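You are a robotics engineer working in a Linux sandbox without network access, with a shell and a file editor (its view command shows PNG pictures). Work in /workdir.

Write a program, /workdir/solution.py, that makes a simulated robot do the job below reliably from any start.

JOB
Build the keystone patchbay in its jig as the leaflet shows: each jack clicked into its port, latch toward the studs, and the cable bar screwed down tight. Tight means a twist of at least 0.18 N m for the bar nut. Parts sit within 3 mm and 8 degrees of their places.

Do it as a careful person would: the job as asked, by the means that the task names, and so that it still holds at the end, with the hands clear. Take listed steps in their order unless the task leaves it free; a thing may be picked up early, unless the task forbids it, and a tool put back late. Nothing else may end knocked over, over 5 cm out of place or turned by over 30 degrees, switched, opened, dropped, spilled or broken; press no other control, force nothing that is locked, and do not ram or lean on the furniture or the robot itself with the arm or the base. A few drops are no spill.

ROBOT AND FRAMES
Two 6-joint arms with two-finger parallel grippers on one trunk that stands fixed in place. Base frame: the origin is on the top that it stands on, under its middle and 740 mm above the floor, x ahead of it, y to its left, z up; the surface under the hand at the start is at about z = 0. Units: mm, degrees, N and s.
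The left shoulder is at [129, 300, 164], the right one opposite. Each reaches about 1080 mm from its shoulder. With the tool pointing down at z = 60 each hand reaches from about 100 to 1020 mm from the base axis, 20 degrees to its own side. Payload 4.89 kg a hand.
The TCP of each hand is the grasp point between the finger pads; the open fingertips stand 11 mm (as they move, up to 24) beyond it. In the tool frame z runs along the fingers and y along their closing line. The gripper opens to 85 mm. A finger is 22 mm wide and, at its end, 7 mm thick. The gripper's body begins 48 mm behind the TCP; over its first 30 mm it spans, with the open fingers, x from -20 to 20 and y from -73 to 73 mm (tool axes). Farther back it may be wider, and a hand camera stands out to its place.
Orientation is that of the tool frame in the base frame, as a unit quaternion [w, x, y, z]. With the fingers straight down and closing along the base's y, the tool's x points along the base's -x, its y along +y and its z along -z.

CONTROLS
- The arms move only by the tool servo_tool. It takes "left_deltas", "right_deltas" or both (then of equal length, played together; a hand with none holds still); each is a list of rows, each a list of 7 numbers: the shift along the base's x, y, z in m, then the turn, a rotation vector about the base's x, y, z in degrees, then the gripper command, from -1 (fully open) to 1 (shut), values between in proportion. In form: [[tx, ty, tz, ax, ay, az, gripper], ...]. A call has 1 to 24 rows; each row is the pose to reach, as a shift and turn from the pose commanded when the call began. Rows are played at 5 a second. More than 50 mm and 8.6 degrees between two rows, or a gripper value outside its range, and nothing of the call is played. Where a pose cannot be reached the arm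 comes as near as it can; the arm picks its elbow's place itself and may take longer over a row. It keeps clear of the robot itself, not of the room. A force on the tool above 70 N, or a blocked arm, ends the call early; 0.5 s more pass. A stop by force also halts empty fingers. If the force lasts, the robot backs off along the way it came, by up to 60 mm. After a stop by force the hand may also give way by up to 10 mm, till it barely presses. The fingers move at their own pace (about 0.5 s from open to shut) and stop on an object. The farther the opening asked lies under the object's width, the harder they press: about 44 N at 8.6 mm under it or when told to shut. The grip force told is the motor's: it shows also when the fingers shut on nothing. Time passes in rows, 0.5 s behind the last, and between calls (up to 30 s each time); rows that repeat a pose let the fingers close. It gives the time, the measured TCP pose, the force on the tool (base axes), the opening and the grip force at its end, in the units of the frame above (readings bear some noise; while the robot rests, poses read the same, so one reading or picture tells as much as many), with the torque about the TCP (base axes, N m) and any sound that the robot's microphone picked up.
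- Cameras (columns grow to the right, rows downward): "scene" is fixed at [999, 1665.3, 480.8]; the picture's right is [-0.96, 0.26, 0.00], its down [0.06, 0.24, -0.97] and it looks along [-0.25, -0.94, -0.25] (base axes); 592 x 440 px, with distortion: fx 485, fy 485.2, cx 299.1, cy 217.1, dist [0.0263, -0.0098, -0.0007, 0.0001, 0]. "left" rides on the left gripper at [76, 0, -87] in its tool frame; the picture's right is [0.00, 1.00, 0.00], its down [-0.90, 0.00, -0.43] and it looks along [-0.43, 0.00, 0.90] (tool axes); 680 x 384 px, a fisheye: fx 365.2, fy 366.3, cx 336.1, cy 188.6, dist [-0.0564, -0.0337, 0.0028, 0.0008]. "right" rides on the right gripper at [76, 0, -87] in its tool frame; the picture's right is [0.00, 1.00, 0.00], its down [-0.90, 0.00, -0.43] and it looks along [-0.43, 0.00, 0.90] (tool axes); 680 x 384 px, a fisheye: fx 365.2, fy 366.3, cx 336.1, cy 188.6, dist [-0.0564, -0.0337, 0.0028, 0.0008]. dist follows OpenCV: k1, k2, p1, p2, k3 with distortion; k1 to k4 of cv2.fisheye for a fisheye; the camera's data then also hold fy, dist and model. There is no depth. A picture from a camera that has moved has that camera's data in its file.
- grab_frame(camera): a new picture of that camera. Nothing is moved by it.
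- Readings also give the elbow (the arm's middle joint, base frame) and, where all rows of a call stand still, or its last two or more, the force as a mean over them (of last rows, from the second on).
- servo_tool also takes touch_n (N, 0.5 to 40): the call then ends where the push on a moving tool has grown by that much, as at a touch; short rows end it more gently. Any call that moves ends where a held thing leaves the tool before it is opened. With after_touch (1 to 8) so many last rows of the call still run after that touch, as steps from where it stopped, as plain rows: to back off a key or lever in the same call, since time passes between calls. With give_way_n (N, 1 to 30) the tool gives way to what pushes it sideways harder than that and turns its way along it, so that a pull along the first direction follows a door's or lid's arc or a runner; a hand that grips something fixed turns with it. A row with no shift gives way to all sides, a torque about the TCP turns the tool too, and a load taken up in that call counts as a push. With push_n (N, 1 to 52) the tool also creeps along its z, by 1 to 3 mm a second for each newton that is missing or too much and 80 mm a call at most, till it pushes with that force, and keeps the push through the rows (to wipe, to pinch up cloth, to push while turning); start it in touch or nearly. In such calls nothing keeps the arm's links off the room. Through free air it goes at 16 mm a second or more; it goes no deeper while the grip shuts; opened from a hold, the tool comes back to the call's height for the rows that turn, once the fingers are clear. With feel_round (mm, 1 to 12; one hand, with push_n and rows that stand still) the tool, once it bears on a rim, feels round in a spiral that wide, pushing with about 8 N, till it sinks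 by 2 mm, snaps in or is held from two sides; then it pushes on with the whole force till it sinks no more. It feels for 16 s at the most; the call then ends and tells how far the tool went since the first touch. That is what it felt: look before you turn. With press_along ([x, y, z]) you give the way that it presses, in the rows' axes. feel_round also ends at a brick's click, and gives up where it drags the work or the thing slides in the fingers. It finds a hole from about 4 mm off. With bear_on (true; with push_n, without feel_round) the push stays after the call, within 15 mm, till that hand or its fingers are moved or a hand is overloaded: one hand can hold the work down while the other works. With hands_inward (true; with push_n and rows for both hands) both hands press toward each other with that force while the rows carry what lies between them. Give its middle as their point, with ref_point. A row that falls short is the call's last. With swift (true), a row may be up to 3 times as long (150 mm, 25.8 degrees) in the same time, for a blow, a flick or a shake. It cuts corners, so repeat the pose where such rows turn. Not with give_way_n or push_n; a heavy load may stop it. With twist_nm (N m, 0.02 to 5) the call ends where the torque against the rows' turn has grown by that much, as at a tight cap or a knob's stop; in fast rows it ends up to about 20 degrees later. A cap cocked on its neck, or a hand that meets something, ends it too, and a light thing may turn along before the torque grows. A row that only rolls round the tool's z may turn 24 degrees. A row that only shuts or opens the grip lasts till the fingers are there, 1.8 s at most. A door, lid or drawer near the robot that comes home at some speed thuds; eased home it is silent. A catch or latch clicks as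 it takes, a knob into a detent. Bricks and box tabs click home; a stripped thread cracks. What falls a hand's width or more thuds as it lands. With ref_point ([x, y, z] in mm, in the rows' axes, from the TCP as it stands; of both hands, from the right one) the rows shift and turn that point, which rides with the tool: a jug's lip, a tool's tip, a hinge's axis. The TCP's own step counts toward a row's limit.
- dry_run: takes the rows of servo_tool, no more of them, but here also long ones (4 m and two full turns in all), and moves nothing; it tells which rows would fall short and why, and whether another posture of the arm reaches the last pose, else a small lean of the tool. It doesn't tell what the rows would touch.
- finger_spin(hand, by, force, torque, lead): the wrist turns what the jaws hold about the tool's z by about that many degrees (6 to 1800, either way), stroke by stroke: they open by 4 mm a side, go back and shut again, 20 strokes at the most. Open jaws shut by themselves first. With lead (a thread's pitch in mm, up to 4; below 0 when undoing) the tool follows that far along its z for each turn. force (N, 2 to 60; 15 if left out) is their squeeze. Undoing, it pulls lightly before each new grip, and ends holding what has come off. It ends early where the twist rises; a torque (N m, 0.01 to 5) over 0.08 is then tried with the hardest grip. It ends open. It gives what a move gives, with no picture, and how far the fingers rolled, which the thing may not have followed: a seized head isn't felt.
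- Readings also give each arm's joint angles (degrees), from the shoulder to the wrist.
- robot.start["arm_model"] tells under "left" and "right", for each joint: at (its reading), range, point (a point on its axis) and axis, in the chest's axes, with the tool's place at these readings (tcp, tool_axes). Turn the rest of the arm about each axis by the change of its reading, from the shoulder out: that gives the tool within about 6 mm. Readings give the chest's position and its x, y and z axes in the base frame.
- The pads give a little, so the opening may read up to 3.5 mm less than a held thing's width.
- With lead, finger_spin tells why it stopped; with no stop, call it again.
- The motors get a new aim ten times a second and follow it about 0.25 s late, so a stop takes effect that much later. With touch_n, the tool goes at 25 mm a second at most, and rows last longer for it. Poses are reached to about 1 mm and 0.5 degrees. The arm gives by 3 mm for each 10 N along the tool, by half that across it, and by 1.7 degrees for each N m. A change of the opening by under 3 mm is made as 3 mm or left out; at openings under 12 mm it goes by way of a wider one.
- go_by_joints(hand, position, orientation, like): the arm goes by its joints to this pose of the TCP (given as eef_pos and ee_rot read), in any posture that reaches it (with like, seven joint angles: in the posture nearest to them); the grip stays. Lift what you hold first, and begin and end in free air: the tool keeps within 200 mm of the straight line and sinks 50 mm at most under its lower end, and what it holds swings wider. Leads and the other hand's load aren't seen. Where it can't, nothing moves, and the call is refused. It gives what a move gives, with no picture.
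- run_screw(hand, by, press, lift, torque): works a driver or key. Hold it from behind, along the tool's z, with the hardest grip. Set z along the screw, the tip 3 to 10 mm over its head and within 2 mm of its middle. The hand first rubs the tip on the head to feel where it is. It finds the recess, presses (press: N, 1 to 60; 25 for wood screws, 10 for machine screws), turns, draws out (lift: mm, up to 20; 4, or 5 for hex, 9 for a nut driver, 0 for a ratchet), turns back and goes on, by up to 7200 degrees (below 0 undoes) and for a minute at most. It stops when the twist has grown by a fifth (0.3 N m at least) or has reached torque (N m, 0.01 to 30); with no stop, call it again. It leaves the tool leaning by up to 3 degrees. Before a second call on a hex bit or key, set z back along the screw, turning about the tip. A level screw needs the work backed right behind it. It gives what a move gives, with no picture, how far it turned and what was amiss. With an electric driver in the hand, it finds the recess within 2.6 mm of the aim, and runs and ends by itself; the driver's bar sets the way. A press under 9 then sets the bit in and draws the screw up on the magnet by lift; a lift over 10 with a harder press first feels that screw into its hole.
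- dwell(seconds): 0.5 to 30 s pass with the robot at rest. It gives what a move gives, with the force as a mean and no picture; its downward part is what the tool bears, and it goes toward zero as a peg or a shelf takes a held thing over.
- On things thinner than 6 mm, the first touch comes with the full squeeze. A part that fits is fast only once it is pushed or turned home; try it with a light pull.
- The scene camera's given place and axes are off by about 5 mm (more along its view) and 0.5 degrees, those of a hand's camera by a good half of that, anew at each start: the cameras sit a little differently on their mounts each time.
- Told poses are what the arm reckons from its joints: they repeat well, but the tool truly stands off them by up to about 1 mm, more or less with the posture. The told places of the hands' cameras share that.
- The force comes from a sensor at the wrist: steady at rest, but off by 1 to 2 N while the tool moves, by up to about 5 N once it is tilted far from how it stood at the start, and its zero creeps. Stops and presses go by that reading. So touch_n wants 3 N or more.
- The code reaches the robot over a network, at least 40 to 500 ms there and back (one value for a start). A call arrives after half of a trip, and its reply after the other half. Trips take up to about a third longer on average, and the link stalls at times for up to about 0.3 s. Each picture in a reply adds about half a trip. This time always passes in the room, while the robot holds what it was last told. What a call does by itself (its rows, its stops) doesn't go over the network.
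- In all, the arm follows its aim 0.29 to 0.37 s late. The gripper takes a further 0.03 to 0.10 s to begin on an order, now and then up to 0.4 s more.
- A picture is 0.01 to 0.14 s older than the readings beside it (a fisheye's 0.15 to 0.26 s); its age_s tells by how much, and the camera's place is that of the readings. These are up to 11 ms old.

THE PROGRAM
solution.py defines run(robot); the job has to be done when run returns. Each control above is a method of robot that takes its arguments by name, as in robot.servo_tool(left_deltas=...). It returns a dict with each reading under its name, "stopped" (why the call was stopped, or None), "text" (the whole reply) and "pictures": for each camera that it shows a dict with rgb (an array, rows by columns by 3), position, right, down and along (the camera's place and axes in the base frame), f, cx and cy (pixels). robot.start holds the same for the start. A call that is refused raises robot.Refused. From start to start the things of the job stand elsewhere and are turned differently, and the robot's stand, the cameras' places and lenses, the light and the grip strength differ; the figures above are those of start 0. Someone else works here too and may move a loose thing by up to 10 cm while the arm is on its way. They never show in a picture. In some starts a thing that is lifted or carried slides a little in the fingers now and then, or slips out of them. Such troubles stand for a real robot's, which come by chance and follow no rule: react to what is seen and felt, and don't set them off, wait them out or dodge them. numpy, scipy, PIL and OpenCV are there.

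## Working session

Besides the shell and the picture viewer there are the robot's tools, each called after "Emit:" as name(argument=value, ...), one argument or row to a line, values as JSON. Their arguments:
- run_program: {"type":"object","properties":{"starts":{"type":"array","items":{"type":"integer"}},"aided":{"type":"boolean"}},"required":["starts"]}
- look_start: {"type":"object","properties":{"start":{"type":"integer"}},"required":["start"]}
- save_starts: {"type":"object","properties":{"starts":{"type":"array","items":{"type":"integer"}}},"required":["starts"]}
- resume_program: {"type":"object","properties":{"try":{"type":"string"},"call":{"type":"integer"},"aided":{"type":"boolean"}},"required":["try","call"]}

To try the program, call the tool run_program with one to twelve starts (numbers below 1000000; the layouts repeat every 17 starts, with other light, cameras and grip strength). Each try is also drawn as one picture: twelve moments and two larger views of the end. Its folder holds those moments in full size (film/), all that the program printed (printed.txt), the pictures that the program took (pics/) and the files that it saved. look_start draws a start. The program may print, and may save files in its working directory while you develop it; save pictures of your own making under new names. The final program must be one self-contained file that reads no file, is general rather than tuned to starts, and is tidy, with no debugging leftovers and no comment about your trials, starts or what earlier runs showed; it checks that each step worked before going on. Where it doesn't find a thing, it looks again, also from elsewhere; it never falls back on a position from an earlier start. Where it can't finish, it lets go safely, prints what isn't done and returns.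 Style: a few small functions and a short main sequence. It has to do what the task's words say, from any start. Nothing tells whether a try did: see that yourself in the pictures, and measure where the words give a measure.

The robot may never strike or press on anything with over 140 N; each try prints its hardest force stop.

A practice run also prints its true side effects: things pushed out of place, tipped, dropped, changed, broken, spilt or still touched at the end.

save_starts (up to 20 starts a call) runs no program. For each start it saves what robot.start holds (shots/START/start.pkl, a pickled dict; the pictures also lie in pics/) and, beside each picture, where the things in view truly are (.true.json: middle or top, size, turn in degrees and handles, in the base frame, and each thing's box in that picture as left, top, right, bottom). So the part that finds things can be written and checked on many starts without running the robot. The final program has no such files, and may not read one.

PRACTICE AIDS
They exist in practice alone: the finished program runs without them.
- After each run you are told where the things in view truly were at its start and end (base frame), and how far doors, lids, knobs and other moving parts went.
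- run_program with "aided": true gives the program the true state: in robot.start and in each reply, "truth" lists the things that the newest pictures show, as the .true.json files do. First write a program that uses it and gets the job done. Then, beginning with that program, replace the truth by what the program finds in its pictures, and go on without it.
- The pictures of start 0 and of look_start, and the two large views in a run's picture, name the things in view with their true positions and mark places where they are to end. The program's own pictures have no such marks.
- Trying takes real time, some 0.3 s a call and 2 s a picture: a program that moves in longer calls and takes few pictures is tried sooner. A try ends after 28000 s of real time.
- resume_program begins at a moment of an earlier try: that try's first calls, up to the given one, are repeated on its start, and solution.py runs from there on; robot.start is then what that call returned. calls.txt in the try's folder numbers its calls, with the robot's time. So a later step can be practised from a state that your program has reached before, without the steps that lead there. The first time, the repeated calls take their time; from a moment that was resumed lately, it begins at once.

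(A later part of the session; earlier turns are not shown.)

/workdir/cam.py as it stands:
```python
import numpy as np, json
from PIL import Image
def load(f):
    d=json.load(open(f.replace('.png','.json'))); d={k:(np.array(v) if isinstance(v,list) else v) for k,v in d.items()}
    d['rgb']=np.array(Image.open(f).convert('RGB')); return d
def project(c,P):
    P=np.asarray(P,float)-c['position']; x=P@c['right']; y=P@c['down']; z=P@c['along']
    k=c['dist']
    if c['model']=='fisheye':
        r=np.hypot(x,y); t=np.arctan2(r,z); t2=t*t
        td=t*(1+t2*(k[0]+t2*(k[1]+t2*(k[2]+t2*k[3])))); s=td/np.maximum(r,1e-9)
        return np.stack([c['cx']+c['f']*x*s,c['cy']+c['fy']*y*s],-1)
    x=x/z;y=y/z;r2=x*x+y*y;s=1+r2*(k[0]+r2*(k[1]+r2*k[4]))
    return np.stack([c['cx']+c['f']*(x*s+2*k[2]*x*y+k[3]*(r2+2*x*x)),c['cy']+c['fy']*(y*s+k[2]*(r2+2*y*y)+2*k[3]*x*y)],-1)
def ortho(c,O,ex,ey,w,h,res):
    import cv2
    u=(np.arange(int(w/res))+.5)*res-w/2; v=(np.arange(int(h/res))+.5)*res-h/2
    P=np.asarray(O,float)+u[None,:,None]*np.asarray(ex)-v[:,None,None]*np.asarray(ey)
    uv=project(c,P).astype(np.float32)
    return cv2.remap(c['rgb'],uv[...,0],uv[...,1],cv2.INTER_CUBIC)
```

```bash
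cd /workdir; cat src/c_vision.py src/d_arm.py
```

```text
# ---------------------------------------------------------------- pictures

class Shot:
    """One picture of a hand camera, with the true camera pose as far as it is known."""

    def __init__(self, picture, arm, rods):
        self.lens, self.arm, self.gap = picture, arm, arm.gap
        self.rgb = picture["rgb"].astype(np.float32)
        axes = np.array([picture["right"], picture["down"], picture["along"]], float).T
        self.told = frame(Rotation.from_matrix(axes).as_matrix(), picture["position"])
        self.tool = self.told @ inverse(CAMERA_MOUNT)
        self.blockers = np.vstack([placed(hand_balls(round(self.gap)), self.tool) + (0, 0, 0, 3), rod_balls(rods)])

    @property
    def pose(self):
        return self.told @ self.arm.mount_error

    def project(self, points):
        x, y, z = np.moveaxis(carry(inverse(self.pose), points), -1, 0)
        radius = np.maximum(np.hypot(x, y), 1e-9)
        angle = np.minimum(np.arctan2(radius, z), 1.15)
        bent = angle * np.polyval([*self.lens["dist"][::-1], 1], angle ** 2) / radius
        return np.stack([self.lens["cx"] + self.lens["f"] * x * bent,
                         self.lens["cy"] + self.lens["fy"] * y * bent], -1).astype(np.float32)

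    def sample(self, points, blur=0.0):
        """The colours at a grid of points, and which of them lie in the picture."""
        pixels = self.project(points)
        size = np.array(self.rgb.shape[1::-1])
        inside = ((pixels > 1) & (pixels < size - 2)).all(-1)
        inside &= np.linalg.norm(pixels - size / 2, axis=-1) < 0.48 * size[0]
        rgb = cv2.GaussianBlur(self.rgb, (0, 0), blur) if blur > 0.3 else self.rgb
        return cv2.remap(rgb, pixels, None, cv2.INTER_LINEAR, borderMode=cv2.BORDER_REPLICATE), inside

    def top_view(self, points):
        """The colours at a grid of points, and which of them are in the picture and not behind the robot."""
        rgb, inside = self.sample(points)
        toward, radius = self.blockers[:, :3] - self.pose[:3, 3], self.blockers[:, 3]
        tangent = np.sqrt(np.maximum((toward ** 2).sum(1) - radius ** 2, 0))
        hidden = unit(points[::4, ::4] - self.pose[:3, 3]) @ toward[tangent > radius].T > tangent[tangent > radius]
        return rgb, inside & (cv2.resize(hidden.any(-1).astype(np.float32), inside.shape[::-1]) == 0)


def cast(eye, rays, shape, pose):
    """Depth, face number and paint of what each ray hits first on a shape."""
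    start, ways = carry(inverse(pose), eye), (pose[:3, :3].T @ rays.T).astype(np.float32)
    depth = np.full(len(rays), np.inf, np.float32)
    face, paint = np.zeros(len(rays), int), np.full(len(rays), OTHER)
    for number, piece in enumerate(shape):
        toward = (piece.middle - start).astype(np.float32)
        least = np.sqrt(toward @ toward - piece.radius ** 2) if toward @ toward > piece.radius ** 2 else -np.inf
        near = np.flatnonzero(toward @ ways > least)
        room = (piece.offsets - piece.normals @ start).astype(np.float32)
        if not len(near) or room.min() >= 0:
            continue
        rate = (piece.normals / (room[:, None] + 1e-9)).astype(np.float32) @ ways[:, near]
        front = np.flatnonzero(room < 0)
        enter = rate[front].min(0)
        hit = (enter > np.maximum(rate[room >= 0].max(0), 1e-9)) & (enter * depth[near] > 1)
        near = near[hit]
        depth[near], paint[near] = 1 / enter[hit], piece.paint
        face[near] = 32 * number + front[rate[front][:, hit].argmin(0)]
    return depth, face, paint


class Patch:
    """A window of a shot, redrawn as a pinhole picture about a point, to compare shapes with."""

    def __init__(self, shot, centre, size, scale, scene=(), right=None):
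        self.eye, self.scale = shot.pose[:3, 3], scale
        along = unit(centre - self.eye)
        down = unit(np.cross(along, shot.pose[:3, 0] if right is None else right))
        self.axes = np.array([np.cross(down, along), down, along]).T
        self.range = np.linalg.norm(centre - self.eye)
        self.focal = scale * self.range
        width, height = (int(side * scale) for side in size)
        self.size = height, width
        rows, columns = np.mgrid[:height, :width]
        self.grid = np.stack([columns - (width - 1) / 2, rows - (height - 1) / 2, 0 * rows + self.focal], -1)
        zoom = self.focal / shot.lens["f"]
        self.rgb, self.inside = shot.sample(self.eye + self.grid @ self.axes.T, 0.6 / zoom)
        self.blur = np.hypot(LENS_BLUR * zoom, 0.7)
        dither = np.stack([(columns * 0.755 + rows * 0.57) % 1, (columns * 0.57 + rows * 0.755 + 0.5) % 1,
                           0 * rows + 0.5], -1) - 0.5
        self.rays = unit((self.grid + dither).reshape(-1, 3) @ self.axes.T)
        self.depth, self.face = np.full(len(self.rays), 1e4, np.float32), np.zeros(len(self.rays), int)
        for number, (shape, pose) in enumerate([(finger_shape(shot.gap), shot.tool), *scene]):
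            depth, face, _ = cast(self.eye, self.rays, shape, pose)
            nearer = depth < self.depth
            self.depth[nearer], self.face[nearer] = depth[nearer], face[nearer] + 4096 * (number + 1)

    def draw(self, shape, pose):
        """Depth (infinite off the shape), face number and paint per pixel, with the scene around it."""
        depth, face, paint = cast(self.eye, self.rays, shape, pose)
        seen = depth < self.depth + 3
        maps = np.where(seen, depth, np.inf), np.where(seen, face + 1, self.face), np.where(seen, paint, OTHER)
        return [m.reshape(self.size) for m in maps]

    def shade(self, face):
        """The picture that fits best if the colour varies smoothly within each face."""
        _, face = np.unique(face, return_inverse=True)
        face, cell = face.reshape(self.size), max(2.5 * self.scale, 3)
        rows, columns = np.mgrid[:self.size[0], :self.size[1]] / cell + 1
        high, wide = int(rows.max()) + 3, int(columns.max()) + 3
        slot = ((face * high + (rows + 0.5).astype(int)) * wide + (columns + 0.5).astype(int)).ravel()
        rim = cv2.morphologyEx(face.astype(np.float32), cv2.MORPH_GRADIENT, np.ones((3, 3))) > 0
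        weight = (np.exp(-5 * cv2.GaussianBlur(rim.astype(np.float32), (0, 0), self.blur)) * self.inside).ravel()

        def gather(values):
            sums = np.bincount(slot, weight * values, (face.max() + 1) * high * wide).reshape(-1, high, wide)
            return ndimage.gaussian_filter(sums, (0, 1.2, 1.2), mode="constant", truncate=3)

        total, fitted = gather(1.0) + 1e-6, np.zeros_like(self.rgb)
        lookup = np.stack([columns, rows + face * high], -1).astype(np.float32)
        for _ in range(2):
            rest = (self.rgb - fitted).reshape(-1, 3)
            atlas = np.stack([gather(channel) / total for channel in rest.T], -1).reshape(-1, wide, 3)
            sharp = cv2.remap(atlas.astype(np.float32), lookup, None, cv2.INTER_LINEAR)
            fitted += cv2.GaussianBlur(sharp, (0, 0), self.blur)
        return fitted

    def compare(self, shape, pose):
        """Misfit of the shape at this pose, with its normal equations for a small step of the pose."""
        depth, face, _ = self.draw(shape, pose)
        fitted = self.shade(face)
        error = self.rgb - fitted
        squared = (error ** 2).sum(-1) / MISFIT_SCALE ** 2
        misfit = np.log1p(squared)[self.inside].sum() / self.scale ** 2
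        reach = 2 * int(2 * self.blur) + 1
        depth = cv2.erode(np.minimum(depth, 1e4), np.ones((reach, reach)))
        used = (depth < np.minimum(self.depth.reshape(self.size) + 8, 1e4)) & self.inside
        local = unit(self.grid[used]) * depth[used, None]
        d_row, d_column = (g[used] * self.focal / local[:, 2:] for g in np.gradient(fitted, axis=(0, 1)))
        d_along = -(d_column * local[:, :1] + d_row * local[:, 1:2]) / local[:, 2:]
        by_shift = -np.stack([d_column, d_row, d_along], -1) @ self.axes.T
        lever = local @ self.axes.T + self.eye - pose[:3, 3]
        slope = np.concatenate([by_shift, np.radians(np.cross(lever[:, None], by_shift))], -1).reshape(-1, 6)
        weighted = slope.T * np.repeat(1 / (1 + squared[used] / 4), 3) / (MISFIT_SCALE * self.scale) ** 2
        return misfit, weighted @ slope, weighted @ error[used].ravel()


def holding(give, axes=np.eye(3)):
    """The stiffness that lets a pose give by about so many mm and degrees along and about these axes."""
    both = np.kron(np.eye(2), axes)
    return both @ np.diag(1 / np.square(give)) @ both.T


def refine(shape, start, patches, stiffness, rounds=12):
    """The pose near start at which a shape fits the patches best, and the misfit there."""
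    pose = start
    for _ in range(rounds):
        misfit, normal, pull = map(sum, zip(*(patch.compare(shape, pose) for patch in patches)))
        step = 1.3 * np.linalg.solve(normal + stiffness, pull - stiffness @ step_between(start, pose))
        pose = nudged(pose, step)
        if np.abs(step).max() < 0.06:
            break
    return pose, misfit


# ---------------------------------------------------------------- clearances

class Trouble(Exception):
    """A step did not go as planned."""


@functools.lru_cache(None)
def hand_balls(gap):
    """Balls (x, y, z, radius in the tool frame) that cover the fingers, the gripper and its camera."""
    tip, half = fingertip(gap), gap / 2
    knuckle, crank = np.array([half + 25, tip - 45]), np.array([57 + gap / 14, -62 - gap / 4])
    finger = [(x, half + 3.5, tip - 3, 3.5) for x in (-8, -3, 3, 8)]
    finger += [(x, half + 6.5, tip - back, 6.5) for x in (-5, 5) for back in (12, 20, 28, 36)]
    finger += [(x, *(knuckle + (crank - knuckle) * t), 9) for x in (-5, 5) for t in (0, 1 / 3, 2 / 3, 1)]
    finger += [(x, y, z, 10) for x in (-10, 10) for y, z in ((half + 10, tip - 47), (half / 2 + 14, -55))]
    body = [(0, y, z, 22) for y in (-20, 20) for z in (-70, -88)] + [(0, 0, z, 42) for z in (-115, -138, -160)]
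    camera = [(-42, 0, -92, 17), (-42, 0, -110, 17), (55, 0, -112, 14), (81, 0, -97, 22)]
    return np.vstack([finger, np.multiply(finger, (1, -1, 1, 1)), body, camera])


def placed(balls, pose):
    return np.c_[carry(pose, balls[:, :3]), balls[:, 3]]


def rod_balls(rods):
    return np.vstack([np.linspace((*a, radius), (*b, radius), int(np.linalg.norm(b - a) / radius) + 2)
                      for a, b, radius in rods])


def rod_distance(balls, rods):
    """The least gap between any ball and any rod."""
    a, b, radius = (np.array(column) for column in zip(*rods))
    offset = balls[:, None, :3] - a
    along = np.clip((offset * (b - a)).sum(-1) / ((b - a) ** 2).sum(-1), 0, 1)
    return (np.linalg.norm(offset - along[..., None] * (b - a), axis=-1) - radius - balls[:, 3:]).min()


class Room:
    """Boxes to keep clear of, each given as a pose and two opposite corners."""

    def __init__(self, boxes):
        boxes = [(inverse(pose @ shift(*np.mean(corners, 0))), np.ptp(corners, axis=0) / 2)
                 for pose, corners in boxes]
        self.into, self.half = (np.array(column) for column in zip(*boxes))

    def clearance(self, balls):
        """The least gap between any ball and any box."""
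        beyond = np.abs(balls[:, :3] @ self.into[:, :3, :3].transpose(0, 2, 1) + self.into[:, None, :3, 3])
        beyond -= self.half[:, None]
        gaps = np.linalg.norm(np.maximum(beyond, 0), axis=-1) + np.minimum(beyond.max(-1), 0)
        return (gaps - balls[:, 3]).min()


# ---------------------------------------------------------------- arms

UPPER_ARM, FOREARM, WRIST_SIDE, WRIST_LINK, TOOL_LENGTH = 425, 392, 134, 100, 242
TRUNK = [(np.array([0, 0, 0]), np.array([0, 0, 90]), 55), (np.array([0, 0, 90]), np.array([-110, 0, 850]), 28)]
SELF_MARGIN = 28


def line(start, goal, pace=40.0):
    """Poses on the straight way to a goal, at most pace mm apart."""
    step = step_between(start, goal)
    count = int(max(np.linalg.norm(step[:3]) / pace, np.linalg.norm(step[3:]) / 7)) + 1
    return [nudged(start, step * (i + 1) / count) for i in range(count)]


def pointing(point, yaw, lean=0.0):
    """A tool pose at a point: fingers down, camera on the side opposite yaw, leaning to that side."""
    return shift(*point) @ turn(Z, yaw) @ turn(Y, 180 - lean)


class Arm:
    """One arm: its kinematics, its last readings and its moves."""

    def __init__(self, robot, name):
        self.robot, self.name, self.side = robot, name, 1 if name == "left" else -1
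        model = robot.start["arm_model"][name]
        self.shoulder = np.add(robot.start["chest position"], model["point"][0])
        self.limits = np.delete(model["range"], 2, 0) + (2, -2)
        self.mount_error, self.wood = np.eye(4), None
        self.opening, self.load = 85.0, np.zeros((0, 4))
        self.read(robot.start)
        self.aim = self.pose

    def read(self, reply):
        w, x, y, z = reply[self.name + "_ee_rot"]
        self.pose = frame(Rotation.from_quat([x, y, z, w]).as_matrix(), reply[self.name + "_eef_pos"])
        self.joints = np.delete(reply[self.name + "_joint angles"], 2)
        self.gap = reply[self.name + "_finger_gap"]
        self.force = np.array(reply[self.name + "_wrist_force"], float)
        self.reply = reply

    def solve(self, pose):
        """Joint angles for a tool pose, elbow up and wrist outward, or None."""
        along = pose[:3, 2]
        wrist = pose[:3, 3] - TOOL_LENGTH * along - self.shoulder
        radius = np.hypot(wrist[0], wrist[1])
        if radius < WRIST_SIDE + 5:
            return None
        swing = np.arctan2(wrist[1], wrist[0]) + self.side * np.arcsin(WRIST_SIDE / radius)
        out, left = np.array([np.cos(swing), np.sin(swing), 0]), np.array([-np.sin(swing), np.cos(swing), 0])
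        link = unit(np.array([-along[2] * left[1], along[2] * left[0], along @ out]))
        reach, rise = (wrist - WRIST_LINK * link) @ np.array([out, Z]).T
        cosine = (reach ** 2 + rise ** 2 - UPPER_ARM ** 2 - FOREARM ** 2) / (2 * UPPER_ARM * FOREARM)
        if abs(cosine) > 1:
            return None
        elbow = np.arccos(cosine)
        lift = np.arctan2(reach, rise) - np.arctan2(FOREARM * np.sin(elbow), UPPER_ARM + FOREARM * cosine)
        joints = np.degrees([-self.side * swing, lift, elbow, lift + elbow + np.arctan2(link[2], link @ out),
                             np.arccos(-self.side * along @ left),
                             np.arctan2(-self.side * link @ pose[:3, 1], -link @ pose[:3, 0])])
        fits = (joints > self.limits[:, 0]).all() and (joints < self.limits[:, 1]).all()
        return joints if fits and joints[2] > 15 and 20 < joints[4] < 160 else None

    def skeleton(self, joints):
        """The tool pose for these joint angles, and the links as rods (end, end, radius)."""
        swing, lift, elbow, pitch, yaw, roll = np.radians(joints)
        out = np.array([np.cos(swing), -self.side * np.sin(swing), 0])
        inward = self.side * np.array([out[1], -out[0], 0])
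        bend = self.shoulder + UPPER_ARM * (np.sin(lift) * out + np.cos(lift) * Z)
        end = bend + FOREARM * (np.sin(lift + elbow) * out + np.cos(lift + elbow) * Z)
        dip = lift + elbow - pitch
        link, up = np.cos(dip) * out - np.sin(dip) * Z, np.sin(dip) * out + np.cos(dip) * Z
        along = np.cos(yaw) * inward - np.sin(yaw) * up
        knuckle = end + WRIST_SIDE * inward
        wrist = knuckle + WRIST_LINK * link
        across = self.side * (np.sin(yaw) * inward + np.cos(yaw) * up)
        axes = [self.side * np.sin(roll) * across - np.cos(roll) * link,
                -self.side * np.sin(roll) * link - np.cos(roll) * across, along]
        rods = [(self.shoulder * (1, 1, 0), self.shoulder + 20 * Z, 64),
                (self.shoulder + 38 * inward, self.shoulder + 158 * inward, 56),
                (self.shoulder + 138 * inward, bend + 138 * inward, 50),
                (bend + 27 * inward, bend + 147 * inward, 57),
                (bend + 7 * inward, end + 7 * inward, 36),
                (end - 13 * inward, knuckle, 44),
                (knuckle - 10 * link, wrist + 10 * link, 44),
                (wrist - 20 * along, wrist + 80 * along, 44)]
        return frame(np.array(axes).T, wrist + TOOL_LENGTH * along), rods

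    def clearances(self, joints, hand, room, other):
        """How far the arm with these hand balls stays from the robot (the other arm as rods) and from the room."""
        pose, rods = self.skeleton(joints)
        hand, wrist = placed(hand, pose), rod_balls(rods[5:])
        whole = np.vstack([hand, wrist, rod_balls(rods[2:5])])
        robot = min(rod_distance(hand, rods[:5]), rod_distance(wrist, rods[:3]), rod_distance(whole, other))
        return np.array([min(robot - SELF_MARGIN, rod_distance(whole, TRUNK)), room.clearance(whole)])

    def swing(self, start, goal):
        """Joint angles on the way from start to goal, close enough together to be rows."""
        count = 1
        while True:
            path = np.linspace(start, goal, count + 1)
            poses = [self.skeleton(joints)[0] for joints in path]
            excess = max(np.max(np.divide(apart(a, b), (42, 7.2))) for a, b in zip(poses, poses[1:]))
            if excess <= 1:
                return list(path[1:])
            count = int(count * excess) + 1

    def rows(self, poses):
        """The rows for these poses; their turns grow steadily, also past half a turn."""
        rows, last = [], np.zeros(3)
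        for pose in poses:
            step = step_between(self.aim, pose)
            other_way = step[3:] * (1 - 360 / max(np.linalg.norm(step[3:]), 1e-6))
            last = min(step[3:], other_way, key=lambda spin: np.linalg.norm(spin - last))
            rows.append([*(step[:3] / 1000), *last, 1 - self.opening / 42.5])
        return rows

    def rehearse(self, poses):
        """Whether the robot finds all of these poses in reach, one after the other."""
        rows = self.rows(poses)
        picks = np.linspace(0, len(rows) - 1, min(len(rows), 24)).round().astype(int)
        try:
            return "fall short" not in self.robot.dry_run(**{self.name + "_deltas": [rows[i] for i in picks]})["text"]
        except self.robot.Refused:
            return False

    def servo(self, poses, opening=None, **options):
        """One call through these tool poses; the reason if it was stopped."""
        self.opening = self.opening if opening is None else opening
        self.read(self.robot.servo_tool(**{self.name + "_deltas": self.rows(poses)}, **options))
        astray = self.reply["stopped"] or "push_n" in options or apart(self.pose, poses[-1])[0] > 15
        self.aim = self.pose if astray else poses[-1]
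        return self.reply["stopped"]

    def follow(self, poses, opening=None):
        """Run through tool poses in free air."""
        for first in range(0, len(poses), 22):
            stretch = poses[first:first + 22]
            stopped = self.servo(stretch + stretch[-1:], opening)
            error = step_between(stretch[-1], self.pose)
            self.aim = nudged(stretch[-1], error * (0.25 if np.abs(error).max() < 1.5 else 1))
            if stopped or np.abs(error).max() > 5:
                raise Trouble(f"the {self.name} arm did not get through: {stopped or 'it fell short'}")

    def move(self, goal, opening=None, pace=40.0):
        self.follow(line(self.aim, goal, pace), opening)
```

```bash
cd /workdir; cat src/e_cell.py src/f_panel.py src/g_parts.py
```

```text
# ---------------------------------------------------------------- getting about

PARKED = {"left": np.array([-160, -5, 98, 93, 90, -100.0]), "right": np.array([-35, -5, 98, 93, 90, 0.0])}
WIDE_BERTH = np.array([15, 25])
CLUTTER_TOP = 45.0
TABLE = (-3000, -3000, -100), (3000, 3000, 0)
BOARD = (-340, -100, 0), (340, 240, BOARD_TOP)
LEAFLET = shift(0, 240) @ turn(X, -35), ((-255, 0, 0), (255, 150, 335))
FIXTURES = [BOARD, ((-134, -34, 0), (134, 34, PANEL_TOP)),
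            *(((x - 3, y - 3, 0), (x + 3, y + 3, STUD_TOP)) for x, y in STUDS),
            *(((x - 8, 109, 0), (x + 8, 151, REST_TOP)) for x in (-63, 63)),
            *(((x - 13, y - 14, 0), (x + 13, y + 14, 13)) for x in (-285, -215, 230, 290) for y in (-25, 45)),
            *(((x - 4, 126, 0), (x + 4, 134, 21)) for x in (-250, -190, 190, 255))]


def viewing(target, yaw, lean, distance):
    """The tool pose that puts a point in the middle of the hand's picture."""
    camera = pointing((0, 0, 0), yaw, lean) @ CAMERA_MOUNT
    return pointing(target - distance * camera[:3, 2] - camera[:3, 3], yaw, lean)


class Cell:
    """The two arms and what is known of the things around them. One arm works while the other is parked."""

    def __init__(self, robot):
        self.robot, self.panel, self.parts = robot, None, []
        self.arms = [Arm(robot, name) for name in PARKED]

    def room(self, without=None, travel=False):
        """What to keep clear of; for travel also the layer in which loose parts may lie."""
        boxes = [(shift(z=CLUTTER_TOP * travel), TABLE)]
        if self.panel is not None:
            boxes += [(self.panel, corners) for corners in FIXTURES] + [(self.panel @ LEAFLET[0], LEAFLET[1])]
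        return Room(boxes + [part.box() for part in self.parts if part is not without])

    def idle_rods(self, arm):
        other = next(other for other in self.arms if other is not arm)
        return other.skeleton(PARKED[other.name])[1]

    def routes(self, arm, goal, hand):
        """Clear ways from where the arm is to these joint angles, the best first."""
        other = next(other for other in self.arms if other is not arm)
        around = hand, self.room(travel=True), other.skeleton(other.joints)[1]
        least = np.min([arm.clearances(joints, *around) - 3 for joints in (arm.joints, goal)] + [(5, 10)], axis=0)

        def ways_out(joints):
            low, high = (arm.solve(shift(z=rise) @ arm.skeleton(joints)[0]) for rise in (70, 190))
            hub = np.r_[joints[0], PARKED[arm.name][1:5], joints[5]]
            ways = [joints], [joints, low], [joints, high], [joints, hub], [joints, high, hub]
            return [[tuple(stop) for stop in way] for way in ways if all(stop is not None for stop in way)]

        @functools.lru_cache(None)
        def leg(start, end):
            path = arm.swing(start, end)
            margins = np.array([arm.clearances(joints, *around) for joints in path])
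            cost = len(path) + np.maximum(WIDE_BERTH - margins, 0).sum() / 8
            return path, cost if (margins >= least).all() else np.inf

        path, cost = leg(tuple(arm.joints), tuple(goal))
        if cost < len(path) + 2:
            yield path
        ways = [out + back[::-1] for out in ways_out(arm.joints) for back in ways_out(goal)]
        ways = [[leg(*ends) for ends in zip(way, way[1:])] for way in ways]
        for legs in sorted(ways, key=lambda legs: sum(cost for _, cost in legs))[:6]:
            if all(cost < np.inf for _, cost in legs):
                yield [joints for path, _ in legs for joints in path]

    def travel(self, arm, goal, opening=None):
        widest = max(arm.gap, opening or 0)
        for path in self.routes(arm, goal, np.vstack([hand_balls(round(widest)), arm.load])):
            poses = [arm.skeleton(joints)[0] for joints in path]
            if arm.rehearse(poses):
                return arm.follow(poses, opening)
        raise Trouble(f"the {arm.name} arm finds no clear way")

    def go(self, arm, pose, opening=None):
        """Park the other arm, then take this one through free air to a tool pose."""
        for other in self.arms:
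            if other is not arm and np.abs(other.joints - PARKED[other.name]).max() > 3:
                self.travel(other, PARKED[other.name])
        self.arms.sort(key=lambda other: other is not arm)
        goal = arm.solve(pose)
        if goal is None:
            raise Trouble(f"the {arm.name} arm does not reach there")
        self.travel(arm, goal, opening)

    def shoot(self, arm):
        rods = TRUNK + [rod for each in self.arms for rod in each.skeleton(each.joints)[1][:6]]
        return Shot(self.robot.grab_frame(camera=arm.name)["pictures"][arm.name], arm, rods)

    def viewpoints(self, target, distance, arms, yaw=None):
        """Arms and tool poses with a free view of a point, the handiest first."""
        room, found = self.room(travel=True), []
        for arm, way, lean in itertools.product(arms, range(0, 360, 30), (0, -25, 18, -45)):
            pose = viewing(target, way, lean, distance)
            joints = arm.solve(pose)
            if joints is None:
                continue
            idle = self.idle_rods(arm)
            margins = arm.clearances(joints, hand_balls(85), room, idle)
            sight = rod_balls([(target + 50 * Z, carry(pose @ CAMERA_MOUNT, (0, 0, 0)), 25)])
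            if min(*margins, rod_distance(sight, TRUNK + idle + arm.skeleton(joints)[1][:5])) > 0:
                cost = np.maximum(WIDE_BERTH - margins, 0).sum() * 4 + abs(lean) + 70 * arms.index(arm)
                cost += np.abs(joints - arm.joints).max() / 4 if yaw is None else abs((way - yaw + 180) % 360 - 180)
                found.append((cost, arm, pose))
        return [choice[1:] for choice in sorted(found, key=lambda choice: choice[0])]

    def look(self, target, distance, arms=None, yaw=None):
        """A picture of a point from about this far, if possible with the hand turned to this yaw."""
        for farther in (0, 60, 140):
            for arm, pose in self.viewpoints(target, distance + farther, arms or list(self.arms), yaw)[:3]:
                with contextlib.suppress(Trouble):
                    self.go(arm, pose, 85)
                    return self.shoot(arm)
        raise Trouble("no hand gets a view of that place")


# ---------------------------------------------------------------- finding the panel

ON_THE_FLAT = 30, 30, 1e-3, 1e-3, 1e-3, 30
MOUNT_PLAY = 3, 3, 3, 0.1, 0.1, 0.1


def plane(xs, ys, step, z=0.0):
    x, y = np.meshgrid(np.arange(*xs, step), np.arange(*ys, step))
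    return np.stack([x, y, np.full(x.shape, z)], -1)


def spot_panel(shot):
    """How much something in a shot looks like the dark panel near the edge of its board, and its pose."""
    def shades(rgb):
        light = np.log(rgb + 8)
        return np.stack([light[..., 1], 2 * (light[..., 0] - light[..., 2])], -1).astype(np.float32)

    points = plane((-400, 1100), (-1100, 1100), 4, BOARD_TOP)
    rgb, seen = shot.top_view(points)
    view, found = shades(np.where(seen[..., None], rgb, rgb[seen].mean(0))), []
    for yaw in range(0, 360, 4):
        x, y, _ = np.moveaxis(carry(turn(Z, -yaw), plane((-160, 161), (-160, 161), 4)), -1, 0)
        pattern = np.where((y > BOARD[0][1])[..., None], (200, 164, 115), (165, 170, 168))
        pattern[(abs(x) < 128) & (abs(y) < 28)] = 60
        _, match, _, (column, row) = cv2.minMaxLoc(cv2.matchTemplate(view, shades(pattern), cv2.TM_CCOEFF_NORMED))
        found.append((match, shift(*points[row + 40, column + 40, :2]) @ turn(Z, yaw)))
    return max(found, key=lambda choice: choice[0])


def panel_patches(cell, shot, scale, places=(-95, 0, 95), extra=()):
    scene = [([box(*np.ravel(BOARD, "F"))], cell.panel), *extra]
    patches = [Patch(shot, carry(cell.panel, (x, 0, PANEL_TOP)), (95, 90 + 10 / scale), scale, scene, cell.panel[:3, 0])
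               for x in places]
    return [patch for patch in patches if patch.inside.mean() > 0.4]


def find_panel(cell):
    """Look down on the table from high up until the panel is seen."""
    for bearing in (45, 0, -45, 90, -90):
        target = carry(turn(Z, bearing), (540, 0, 0))
        with contextlib.suppress(Trouble):
            arm = next(arm for arm in cell.arms if (arm.side > 0) == (bearing > 0))
            cell.go(arm, viewing(target, bearing, -25, 560))
            shot = cell.shoot(arm)
            match, pose = spot_panel(shot)
            if match > 0.55:
                cell.panel = pose
                for scale in (0.3, 0.5):
                    cell.panel, _ = refine(PANEL, cell.panel, panel_patches(cell, shot, scale), holding(ON_THE_FLAT))
                return
    raise Trouble("the panel was not found")


def adjust_mount(cell, arm, shots, scale):
    """Make the panel's pose and the camera's seat on the hand agree with all of the shots; the misfit left."""
    for _ in range(12):
        normal, misfits = linalg.block_diag(holding(ON_THE_FLAT), holding(MOUNT_PLAY)), []
        pull = -normal @ np.r_[np.zeros(6), step_between(np.eye(4), arm.mount_error)]
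        for shot in shots:
            axes, lever = shot.pose[:3, :3], cell.panel[:3, 3] - shot.pose[:3, 3]
            seeming = np.c_[np.eye(6), -np.kron(np.eye(2), axes)]
            seeming[:3, 9:] = np.radians(np.cross(lever, axes.T)).T
            for patch in panel_patches(cell, shot, scale):
                misfit, patch_normal, patch_pull = patch.compare(PANEL, cell.panel)
                normal, pull = normal + seeming.T @ patch_normal @ seeming, pull + seeming.T @ patch_pull
                misfits.append(misfit / patch.inside.mean())
        step = 1.3 * np.linalg.solve(normal, pull)
        cell.panel, arm.mount_error = nudged(cell.panel, step[:6]), arm.mount_error @ nudged(np.eye(4), step[6:])
        if np.abs(step).max() < 0.06 / scale:
            break
    return np.mean(misfits)


def calibrate(cell, arm, shots):
    """Learn from views of the panel how an arm's camera sits and how the wooden board looks to it."""
    rough, results = cell.panel, []
    for coarsest in (0.25, 0.35, 0.5):
        cell.panel, arm.mount_error = rough, np.eye(4)
        misfits = [adjust_mount(cell, arm, shots, scale) for scale in (coarsest, 0.7, 1.4)]
        results.append((misfits[-1], cell.panel, arm.mount_error))
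    _, cell.panel, arm.mount_error = min(results, key=lambda result: result[0])
    views = [shot.top_view(carry(cell.panel, plane((-330, 330), (-90, 230), 5, BOARD_TOP))) for shot in shots]
    arm.wood = np.median(np.vstack([rgb[seen] for rgb, seen in views]), axis=0)


# ---------------------------------------------------------------- finding the parts

# Hue, its tolerance and the least saturation of each colour, in a picture balanced by the board's wood.
HUES = {"blue": (124, 35, 0.28), "green": (-127, 25, 0.35), "red": (-3, 17, 0.45),
        "orange": (-39, 14, 0.58), "yellow": (-79, 11, 0.58)}
KINDS = dict.fromkeys(["blue", "green", "red", "orange", "white"], JACK) | {"yellow": NUT, "steel": SPACER}
TABLE_TO_WOOD = np.array([0.88, 1.06, 1.42])
LABEL = [box(-124, -100, -27, -9, BOARD_TOP, PANEL_TOP)]


class Part:
    """A part of the kit: roughly placed until it has been examined, loose until it has been fitted."""

    def __init__(self, kind, colour, pose, score=0.0):
        self.kind, self.colour, self.pose, self.score = kind, colour, pose, score
        self.examined = self.fitted = False

    def box(self):
        reach = np.hypot(*np.sort(self.kind.half)[1:]) if self.kind is JACK else self.kind.half[0] + 3
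        half = self.kind.half if self.examined or self.kind is BAR else np.array([reach, reach, self.kind.half[2]])
        return self.pose, (-half, half)


def above(values, level, softness):
    return np.clip((values - level) / softness + 0.5, 0, 1).astype(np.float32)


def evidence(shot, points):
    """How much each of a level grid of points shows of each colour, and which of the points are seen."""
    def tones(rgb):
        red, green, blue = np.moveaxis(np.log((rgb + 8.0) / (shot.arm.wood + 8)), -1, 0)
        return (red + green + blue) / 3, (red - green + 0.2) + 1j * (blue - green - 0.32)

    rgb, seen = shot.top_view(points)
    light, tone = tones(rgb)
    ground = np.where((seen & (light > -0.65))[..., None], rgb, np.minimum(shot.arm.wood * TABLE_TO_WOOD, 255))
    window = 2 * int(32 / np.linalg.norm(points[0, 1] - points[0, 0])) + 1
    ground_light, ground_tone = tones(cv2.medianBlur(ground.astype(np.uint8), window))
    maps = {colour: above(np.abs(tone), least, 0.1)
            * above(tolerance, np.abs(np.angle(tone * np.exp(-1j * np.radians(hue)), deg=True)), 6)
            for colour, (hue, tolerance, least) in HUES.items()}
    light, on_wood = light - ground_light, above(np.abs(ground_tone), 0.25, 0.1)
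    maps["pale"] = above(0.22, np.abs(tone), 0.1) * above(light, -0.45, 0.2)
    maps["white"] = maps["pale"] * above(light, 0.13 - 0.3 * on_wood, 0.1)
    maps["dark"], maps["light"] = above(-light, 0.7, 0.3), light.astype(np.float32)
    maps["odd"] = above(np.hypot(light, 1.5 * np.abs(tone - ground_tone)), 0.2, 0.2)
    return maps, seen


def ground_level(x, y):
    """The height of the board or the table at a place in the panel's frame."""
    (x0, y0, _), (x1, y1, _) = BOARD
    return BOARD_TOP * ((x0 < x) & (x < x1) & (y0 < y) & (y < y1))


def disc_mean(values, outer, inner=0.0):
    distance = np.hypot(*np.mgrid[-6:7, -6:7]) * 1.5
    weights = above(outer, distance, 1.5) * above(distance, inner - 1, 1.5)
    return cv2.filter2D(values, -1, weights / weights.sum())


def spot_parts(cell, shots, least=0.55):
    """Put what the shots show in the place of the loose parts known in the region that they cover."""
    grid = plane((-540, 540), (-240, 345), 1.5)
    x, y = grid[..., 0], grid[..., 1]
    grid[..., 2] = ground_level(x, y)
    known = [(part.kind.shape, part.pose) for part in cell.parts if part.fitted or part.kind is BAR]
    sums, weights = dict.fromkeys(KINDS, 0.0), dict.fromkeys(KINDS, 0.0)
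    for shot, height in itertools.product(shots, (12, 34)):
        points, eye = carry(cell.panel, grid + height * Z), shot.pose[:3, 3]
        maps, seen = evidence(shot, points)
        for shape, pose in [(LABEL, cell.panel), *known]:
            hit = cast(eye, unit(points - eye).reshape(-1, 3), shape, pose)[0].reshape(seen.shape) < np.inf
            seen &= ~ndimage.binary_dilation(hit, iterations=2)
        weight = disc_mean(seen.astype(np.float32), 7) ** 4 * (400 / np.linalg.norm(points - eye, axis=-1)) ** 4
        if height == 12:
            scores = {colour: disc_mean(maps[colour], 8) for colour in KINDS if colour != "steel"}
        else:
            bore = disc_mean(maps["light"], 6.5, 5) - disc_mean(maps["light"], 2)
            scores = {"steel": np.clip(bore / 0.6, 0, 1) * disc_mean(maps["pale"], 6.5, 5)}
        for colour, score in scores.items():
            sums[colour], weights[colour] = sums[colour] + weight * score, weights[colour] + weight
    places = carry(cell.panel, grid)
    possible = (y < 245) | (np.abs(x) > 265)
    for base in [np.zeros(3)] + [arm.shoulder for arm in cell.arms]:
        possible &= np.linalg.norm((places - base)[..., :2], axis=-1) > 82
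    for colour, kind in KINDS.items():
        score = sums[colour] / (weights[colour] + 0.15) * possible
        covered = [part for part in cell.parts if part.colour == colour and part.kind is kind and not part.fitted
                   and weights[colour].flat[np.linalg.norm(places - part.pose[:3, 3], axis=-1).argmin()] > 0.6]
        cell.parts = [part for part in cell.parts if part not in covered]
        blobs, count = ndimage.label(score > least)
        for blob in (blobs == number + 1 for number in range(count)):
            part = Part(kind, colour, shift(*places[blob].mean(0) + kind.half[2] * Z), score[blob].max())
            if all(apart(part.pose, other.pose)[0] > 16 for other in cell.parts):
                cell.parts.append(part)


class Search:
    """The colours that some shots show around a point, to lay the shape of a part over."""

    def __init__(self, part, shots, reach):
        self.kind, self.size = part.kind, np.linalg.norm(part.kind.half)
        self.step, self.rim = max(1, self.size / 40), int(reach / max(1, self.size / 40))
        half = (int((1.25 * self.size + 4) / self.step) + self.rim) * self.step
        self.points = plane((-half, half + 0.1), (-half, half + 0.1), self.step) + part.pose[:3, 3]
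        self.views = []
        for shot in shots:
            maps, seen = evidence(shot, self.points)
            names = part.colour, "white" if part.colour == "white" else "pale", "dark", "odd"
            self.views.append((shot.pose[:3, 3], np.stack([(maps.get(name, 0) - 0.45) * seen for name in names], -1)))

    def match(self, pose):
        """The pose shifted to where its paints fit best, how much speaks for it, and what share of the most."""
        score, most, core = 0.0, 0.0, self.points[self.rim:-self.rim, self.rim:-self.rim]
        for eye, maps in self.views:
            depth, _, paint = cast(eye, unit(core - eye).reshape(-1, 3), self.kind.shape, pose)
            covered = depth.reshape(core.shape[:2]) < np.inf
            pattern = np.eye(4)[paint.reshape(covered.shape)] * covered[..., None] * (1, 1, 2.5, 0.2)
            most += 0.55 * pattern.sum()
            fringe = ndimage.binary_dilation(covered, iterations=4) & ~ndimage.binary_dilation(covered)
            pattern[..., BODY] -= 0.5 * (fringe - fringe.sum() / fringe.size)
            score = score + cv2.matchTemplate(maps.astype(np.float32), pattern.astype(np.float32), cv2.TM_CCORR)
        _, best, _, (column, row) = cv2.minMaxLoc(score)
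        return shift((column - self.rim) * self.step, (row - self.rim) * self.step) @ pose, best, best / most


def part_patches(cell, part, shots, scale):
    size = 2 * np.linalg.norm(part.kind.half) + 14
    scene = [([box(*np.ravel(BOARD, "F")), *PANEL], cell.panel)]
    scene += [(other.kind.shape, other.pose) for other in cell.parts if other.examined and other is not part]
    return [Patch(shot, part.pose[:3, 3], (size, size), scale * min(1, 130 / size), scene) for shot in shots]


def levelled(kind, pose):
    """The nearest pose in which a part rests flat on the table, the board or the bar's rests."""
    axis = np.abs(pose[2, :3]).argmax()
    up = pose[:3, axis] * np.sign(pose[2, axis])
    level = min((0, BOARD_TOP, REST_TOP), key=lambda z: abs(z + kind.half[axis] - pose[2, 3]))
    righting = Rotation.align_vectors(Z, up)[0].as_rotvec(degrees=True)
    return nudged(pose, np.r_[0, 0, level + kind.half[axis] - pose[2, 3], righting])


def examine(cell, part, shots, reach=14):
    """Find just how a part lies from close shots of it; whether it is there at all."""
    kind, search, guesses = part.kind, Search(part, shots, reach), []
    level = REST_TOP if kind is BAR else ground_level(*carry(inverse(cell.panel), part.pose[:3, 3])[:2])
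    for poses in kind.resting(np.r_[part.pose[:2, 3], level], 5 if kind is BAR else 12):
        matches = [search.match(pose) for pose in poses]
        scores = np.array([score for _, score, _ in matches])
        guesses += itertools.compress(matches, scores == ndimage.maximum_filter1d(scores, 3, mode="wrap"))
    guesses = sorted(guesses, key=lambda guess: -guess[1])[:8]
    if max(share for _, _, share in guesses) < 0.25:
        return False
    part.pose = guesses[0][0]
    patches = part_patches(cell, part, shots, 1)
    fits = [refine(kind.shape, pose, patches, holding((5, 5, 2, 2, 2, 10))) for pose, _, _ in guesses]
    part.pose, _ = min(fits, key=lambda fit: fit[1])
    patches = part_patches(cell, part, shots, 2)
    free, _ = refine(kind.shape, part.pose, patches, holding((5, 5, 5, 5, 5, 5)), 20)
    flat, _ = refine(kind.shape, levelled(kind, free), patches, holding(ON_THE_FLAT))
    part.flat = (np.array(apart(free, flat)) < (2.5, 5)).all()
    part.pose, part.examined = flat if part.flat else free, True
    part.debug = np.sort([f[1] for f in fits]), step_between(flat, free), int(np.argmin([f[1] for f in fits]))
    part.score = search.match(part.pose)[2]
    return part.score > 0.4
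```

```bash
cd /workdir; cat dev.py; cat t5.py t5s.py; cat ex8.py
```

```text
import glob, pickle, json, time
exec(''.join(open(f).read() for f in sorted(glob.glob('/workdir/src/*.py'))))
from PIL import Image
import cam
np.set_printoptions(suppress=True,precision=2,linewidth=200)
class FakeArm:
    def __init__(s): s.gap=85.; s.mount_error=np.eye(4)
def tile(ims,cols,out,zoom=1):
    ims=[cv2.resize(np.clip(m,0,255).astype(np.uint8),None,fx=zoom,fy=zoom,interpolation=cv2.INTER_CUBIC) if zoom!=1 else np.clip(m,0,255).astype(np.uint8) for m in ims]
    h=max(m.shape[0] for m in ims); w=max(m.shape[1] for m in ims)
    W=np.zeros((h*((len(ims)+cols-1)//cols),w*cols,3),np.uint8)
    for i,m in enumerate(ims): W[(i//cols)*h:(i//cols)*h+m.shape[0],(i%cols)*w:(i%cols)*w+m.shape[1]]=m if m.ndim==3 else m[...,None]
    Image.fromarray(W).save(out)
def loadshot(f,A):
    d=pickle.load(open(f,'rb')); A.gap=d['gap']; return Shot(d['lens'],A,TRUNK)
def adj(s,P):
    R=s.pose[:3,:3]; lever=P[:3,3]-s.pose[:3,3]
    J=np.zeros((6,12)); J[:,:6]=np.eye(6); J[:3,6:9]=-R; J[3:,9:]=-R; J[:3,9:]=np.radians(np.cross(lever,R.T)).T
    return J
def fitdims(D,keys,model,P,ps,gain=1.3,h=.3):
    def res(d):
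        S=model(d); return np.concatenate([((p.rgb-p.shade(p.draw(S,Q)[1]))*p.inside[...,None]).ravel() for p,Q in zip(ps,P)])
    r=res(D); w=1/(1+(r/20)**2); J=np.array([(res(dict(D,**{k:D[k]+h}))-res(dict(D,**{k:D[k]-h})))/(2*h) for k in keys])
    d=-np.linalg.solve((J*w)@J.T+1e3*np.eye(len(J)),(J*w)@r)
    for k,v in zip(keys,d): D[k]=round(float(D[k]+gain*np.clip(v,-.7,.7)),2)
def outline(p,S,J,gain=1.3,z=2):
    f=p.draw(S,J)[1]; im=cv2.resize(np.clip(p.rgb*gain,0,255),None,fx=z,fy=z,interpolation=cv2.INTER_CUBIC)
    f=cv2.resize(cv2.medianBlur(f.astype(np.float32),3),None,fx=z,fy=z,interpolation=cv2.INTER_NEAREST)
    e=np.zeros(f.shape,bool); e[1:]|=f[1:]!=f[:-1]; e[:,1:]|=f[:,1:]!=f[:,:-1]; im[e]=im[e]*.4+np.array([0,255,0])*.6; return im
def big(im,z=2): return cv2.resize(np.clip(im,0,255),None,fx=z,fy=z,interpolation=cv2.INTER_CUBIC)
class FakeRobot:
    class Refused(Exception): pass
    def __init__(s):
        s.start=pickle.load(open('/workdir/shots/0/start.pkl','rb'))
def loadrun(d):
    P,T,_,_,out=pickle.load(open(d+'/data.pkl','rb')); cell=Cell(FakeRobot()); arms={a.name:a for a in cell.arms}; S={}
    for k,v in out.items():
        for n,j in v['joints']: arms[n].joints=j
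        arms[v['name']].gap=v['gap']; S[k]=Shot(v['lens'],arms[v['name']],TRUNK+[r for a in cell.arms for r in a.skeleton(a.joints)[1][:6]]); S[k].joints=v['joints']
    cell.panel=P
    return cell,P,T,S
def ortho(s,P,z=17,res=1,xs=(-520,520),ys=(-200,300)):
    g=np.stack(np.meshgrid(np.arange(*xs,res),np.arange(*ys,res)[::-1],[z]),-1)[:,:,0]
    rgb,ins=s.sample(carry(P,g)); return rgb*ins[...,None]
def loadcal(r):
    cell,P,T,S=loadrun(r); C=pickle.load(open('/workdir/cal.pkl','rb'))
    for a in cell.arms: a.mount_error,cell.panel,a.wood=C[r,a.name]
    return cell,P,T,S
RUNS=sorted(glob.glob('runs/01[89]_*'))
from dev import *
import sys
LAB=pickle.load(open('lab.pkl','rb')); ims=[]; res={}
k=int(sys.argv[1])
for r in RUNS[k::2]:
    cell,P,T,S=loadcal(r)
    for i,t in enumerate(T):
        col,pose=LAB[r][i]; p=Part(KINDS[col],col,pose); t0=time.time(); sh=[S[f'p{i}_{k}'] for k in (0,1)]
        ok=examine(cell,p,sh)
        if not p.examined: print(r[-2:],i,col,'not there'); continue
        m,d,rank=p.debug; tilt=np.degrees(np.arccos(p.pose[2,2])); e=p.pose[:3,3]-t['centre']
        res[r,i]=(col,p.pose,ok,p.score,m,d,rank,p.flat,tilt,t,e,time.time()-t0)
        ims.append(outline(Patch(sh[0],p.pose[:3,3],(50,50),2.1),p.kind.shape,p.pose,1.1,1))
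    while len(ims)%12: ims.append(ims[-1]*0)
tile(ims,12,f'v/a{k}.png'); pickle.dump(res,open(f'res{k}.pkl','wb'))
from dev import *
R={**pickle.load(open('res0.pkl','rb')),**pickle.load(open('res1.pkl','rb'))}
for n in ('jack','spacer','nut'):
    V=[v for v in R.values() if n in v[9]['name']]; F=[v for v in V if v[7]]
    print(n,len(V),'flat',len(F),'score',np.percentile([v[3] for v in V],[0,10,50]),'time',np.mean([v[11] for v in V]).round(1),'\n  free-flat mean',np.mean([v[5] for v in F],0),'sd',np.std([v[5] for v in F],0),'err sd',np.std([v[10] for v in F],0),np.abs([v[10] for v in F]).max(0))
for (r,i),(col,pose,ok,score,m,d,rank,flat,tilt,t,e,tt) in sorted(R.items()):
    tt=t['tilt']; odd=min(abs(tilt-tt),abs(180-tilt-tt))
    gap=[x-m[0] for x in m if x-m[0]>8][:1]
    if not ok or not flat or odd>3 or np.abs(e).max()>2.2 or score<.55 or rank>2 or (gap and gap[0]<30 and col in('white','red')): print(r[-2:],i,col,ok,round(score,2),'flat',flat,'tilt',round(tilt),tt,'e',e.round(1),'d',d.round(1),'rank',rank,(m[:4]-m[0]).round())


import pickle, time
np.set_printoptions(suppress=True,precision=2,linewidth=200)
def run(robot):
    cell=Cell(robot); L,R=cell.arms; out={}; T0=time.time()
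    def keep(s,tag):
        out[tag]=dict(lens=s.lens,gap=s.gap,name=s.arm.name,joints=[(a.name,a.joints) for a in cell.arms],truth=s.arm.reply.get('truth'))
    for a in (L,R): a.move(shift(z=370-a.pose[2,3])@a.pose)
    T={(t['name'],tuple(t['centre'])):t for t in robot.start['truth']}.values()
    b=[t for t in T if 'cable bar' in t['name']][0]; P=shift(*b['centre'][:2])@turn(Z,b['yaw'])@shift(0,-130)
    cell.go(L,viewing(np.array([380,380,0]),45,-25,560)); keep(L.shoot(),'o0')
    cell.panel=P
    for arm,x,spots in ((L,-50,(-320,-110)),(R,50,(110,320))):
        for k,(yaw,d) in enumerate([(-135,260),(-45,200),(45,260),(135,200)]):
            try: keep(cell.look(carry(P,[x,0,16]),d,[arm],yaw),f'c{arm.name[0]}{k}')
            except Trouble as e: print('cal',e)
        for x in spots:
            for k,yaw in enumerate((-45,135) if abs(x)==320 else (135,-45)):
                try: keep(cell.look(carry(P,[x,60,16]),380,None,yaw),f's{x}_{k}')
                except Trouble as e: print('survey',e)
    T=[t for t in T if t['name'] in ('panel jack','spacer tube','bar nut')]
    T.sort(key=lambda t:-carry(inverse(P),t['centre'])[0])
    for i,t in enumerate(T):
        try:
            s=cell.look(np.array(t['centre']),175); keep(s,f'p{i}_0')
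            keep(cell.look(np.array(t['centre']),175,[s.arm],heading(-s.tool[:3,0])+120*(1 if s.arm.joints[5]*s.arm.side<0 else -1)),f'p{i}_1')
        except Trouble as e: print('part',t['centre'],e)
    pickle.dump((P,T,robot.start['arm_model'],robot.start['chest position'],out),open('data.pkl','wb'))
```

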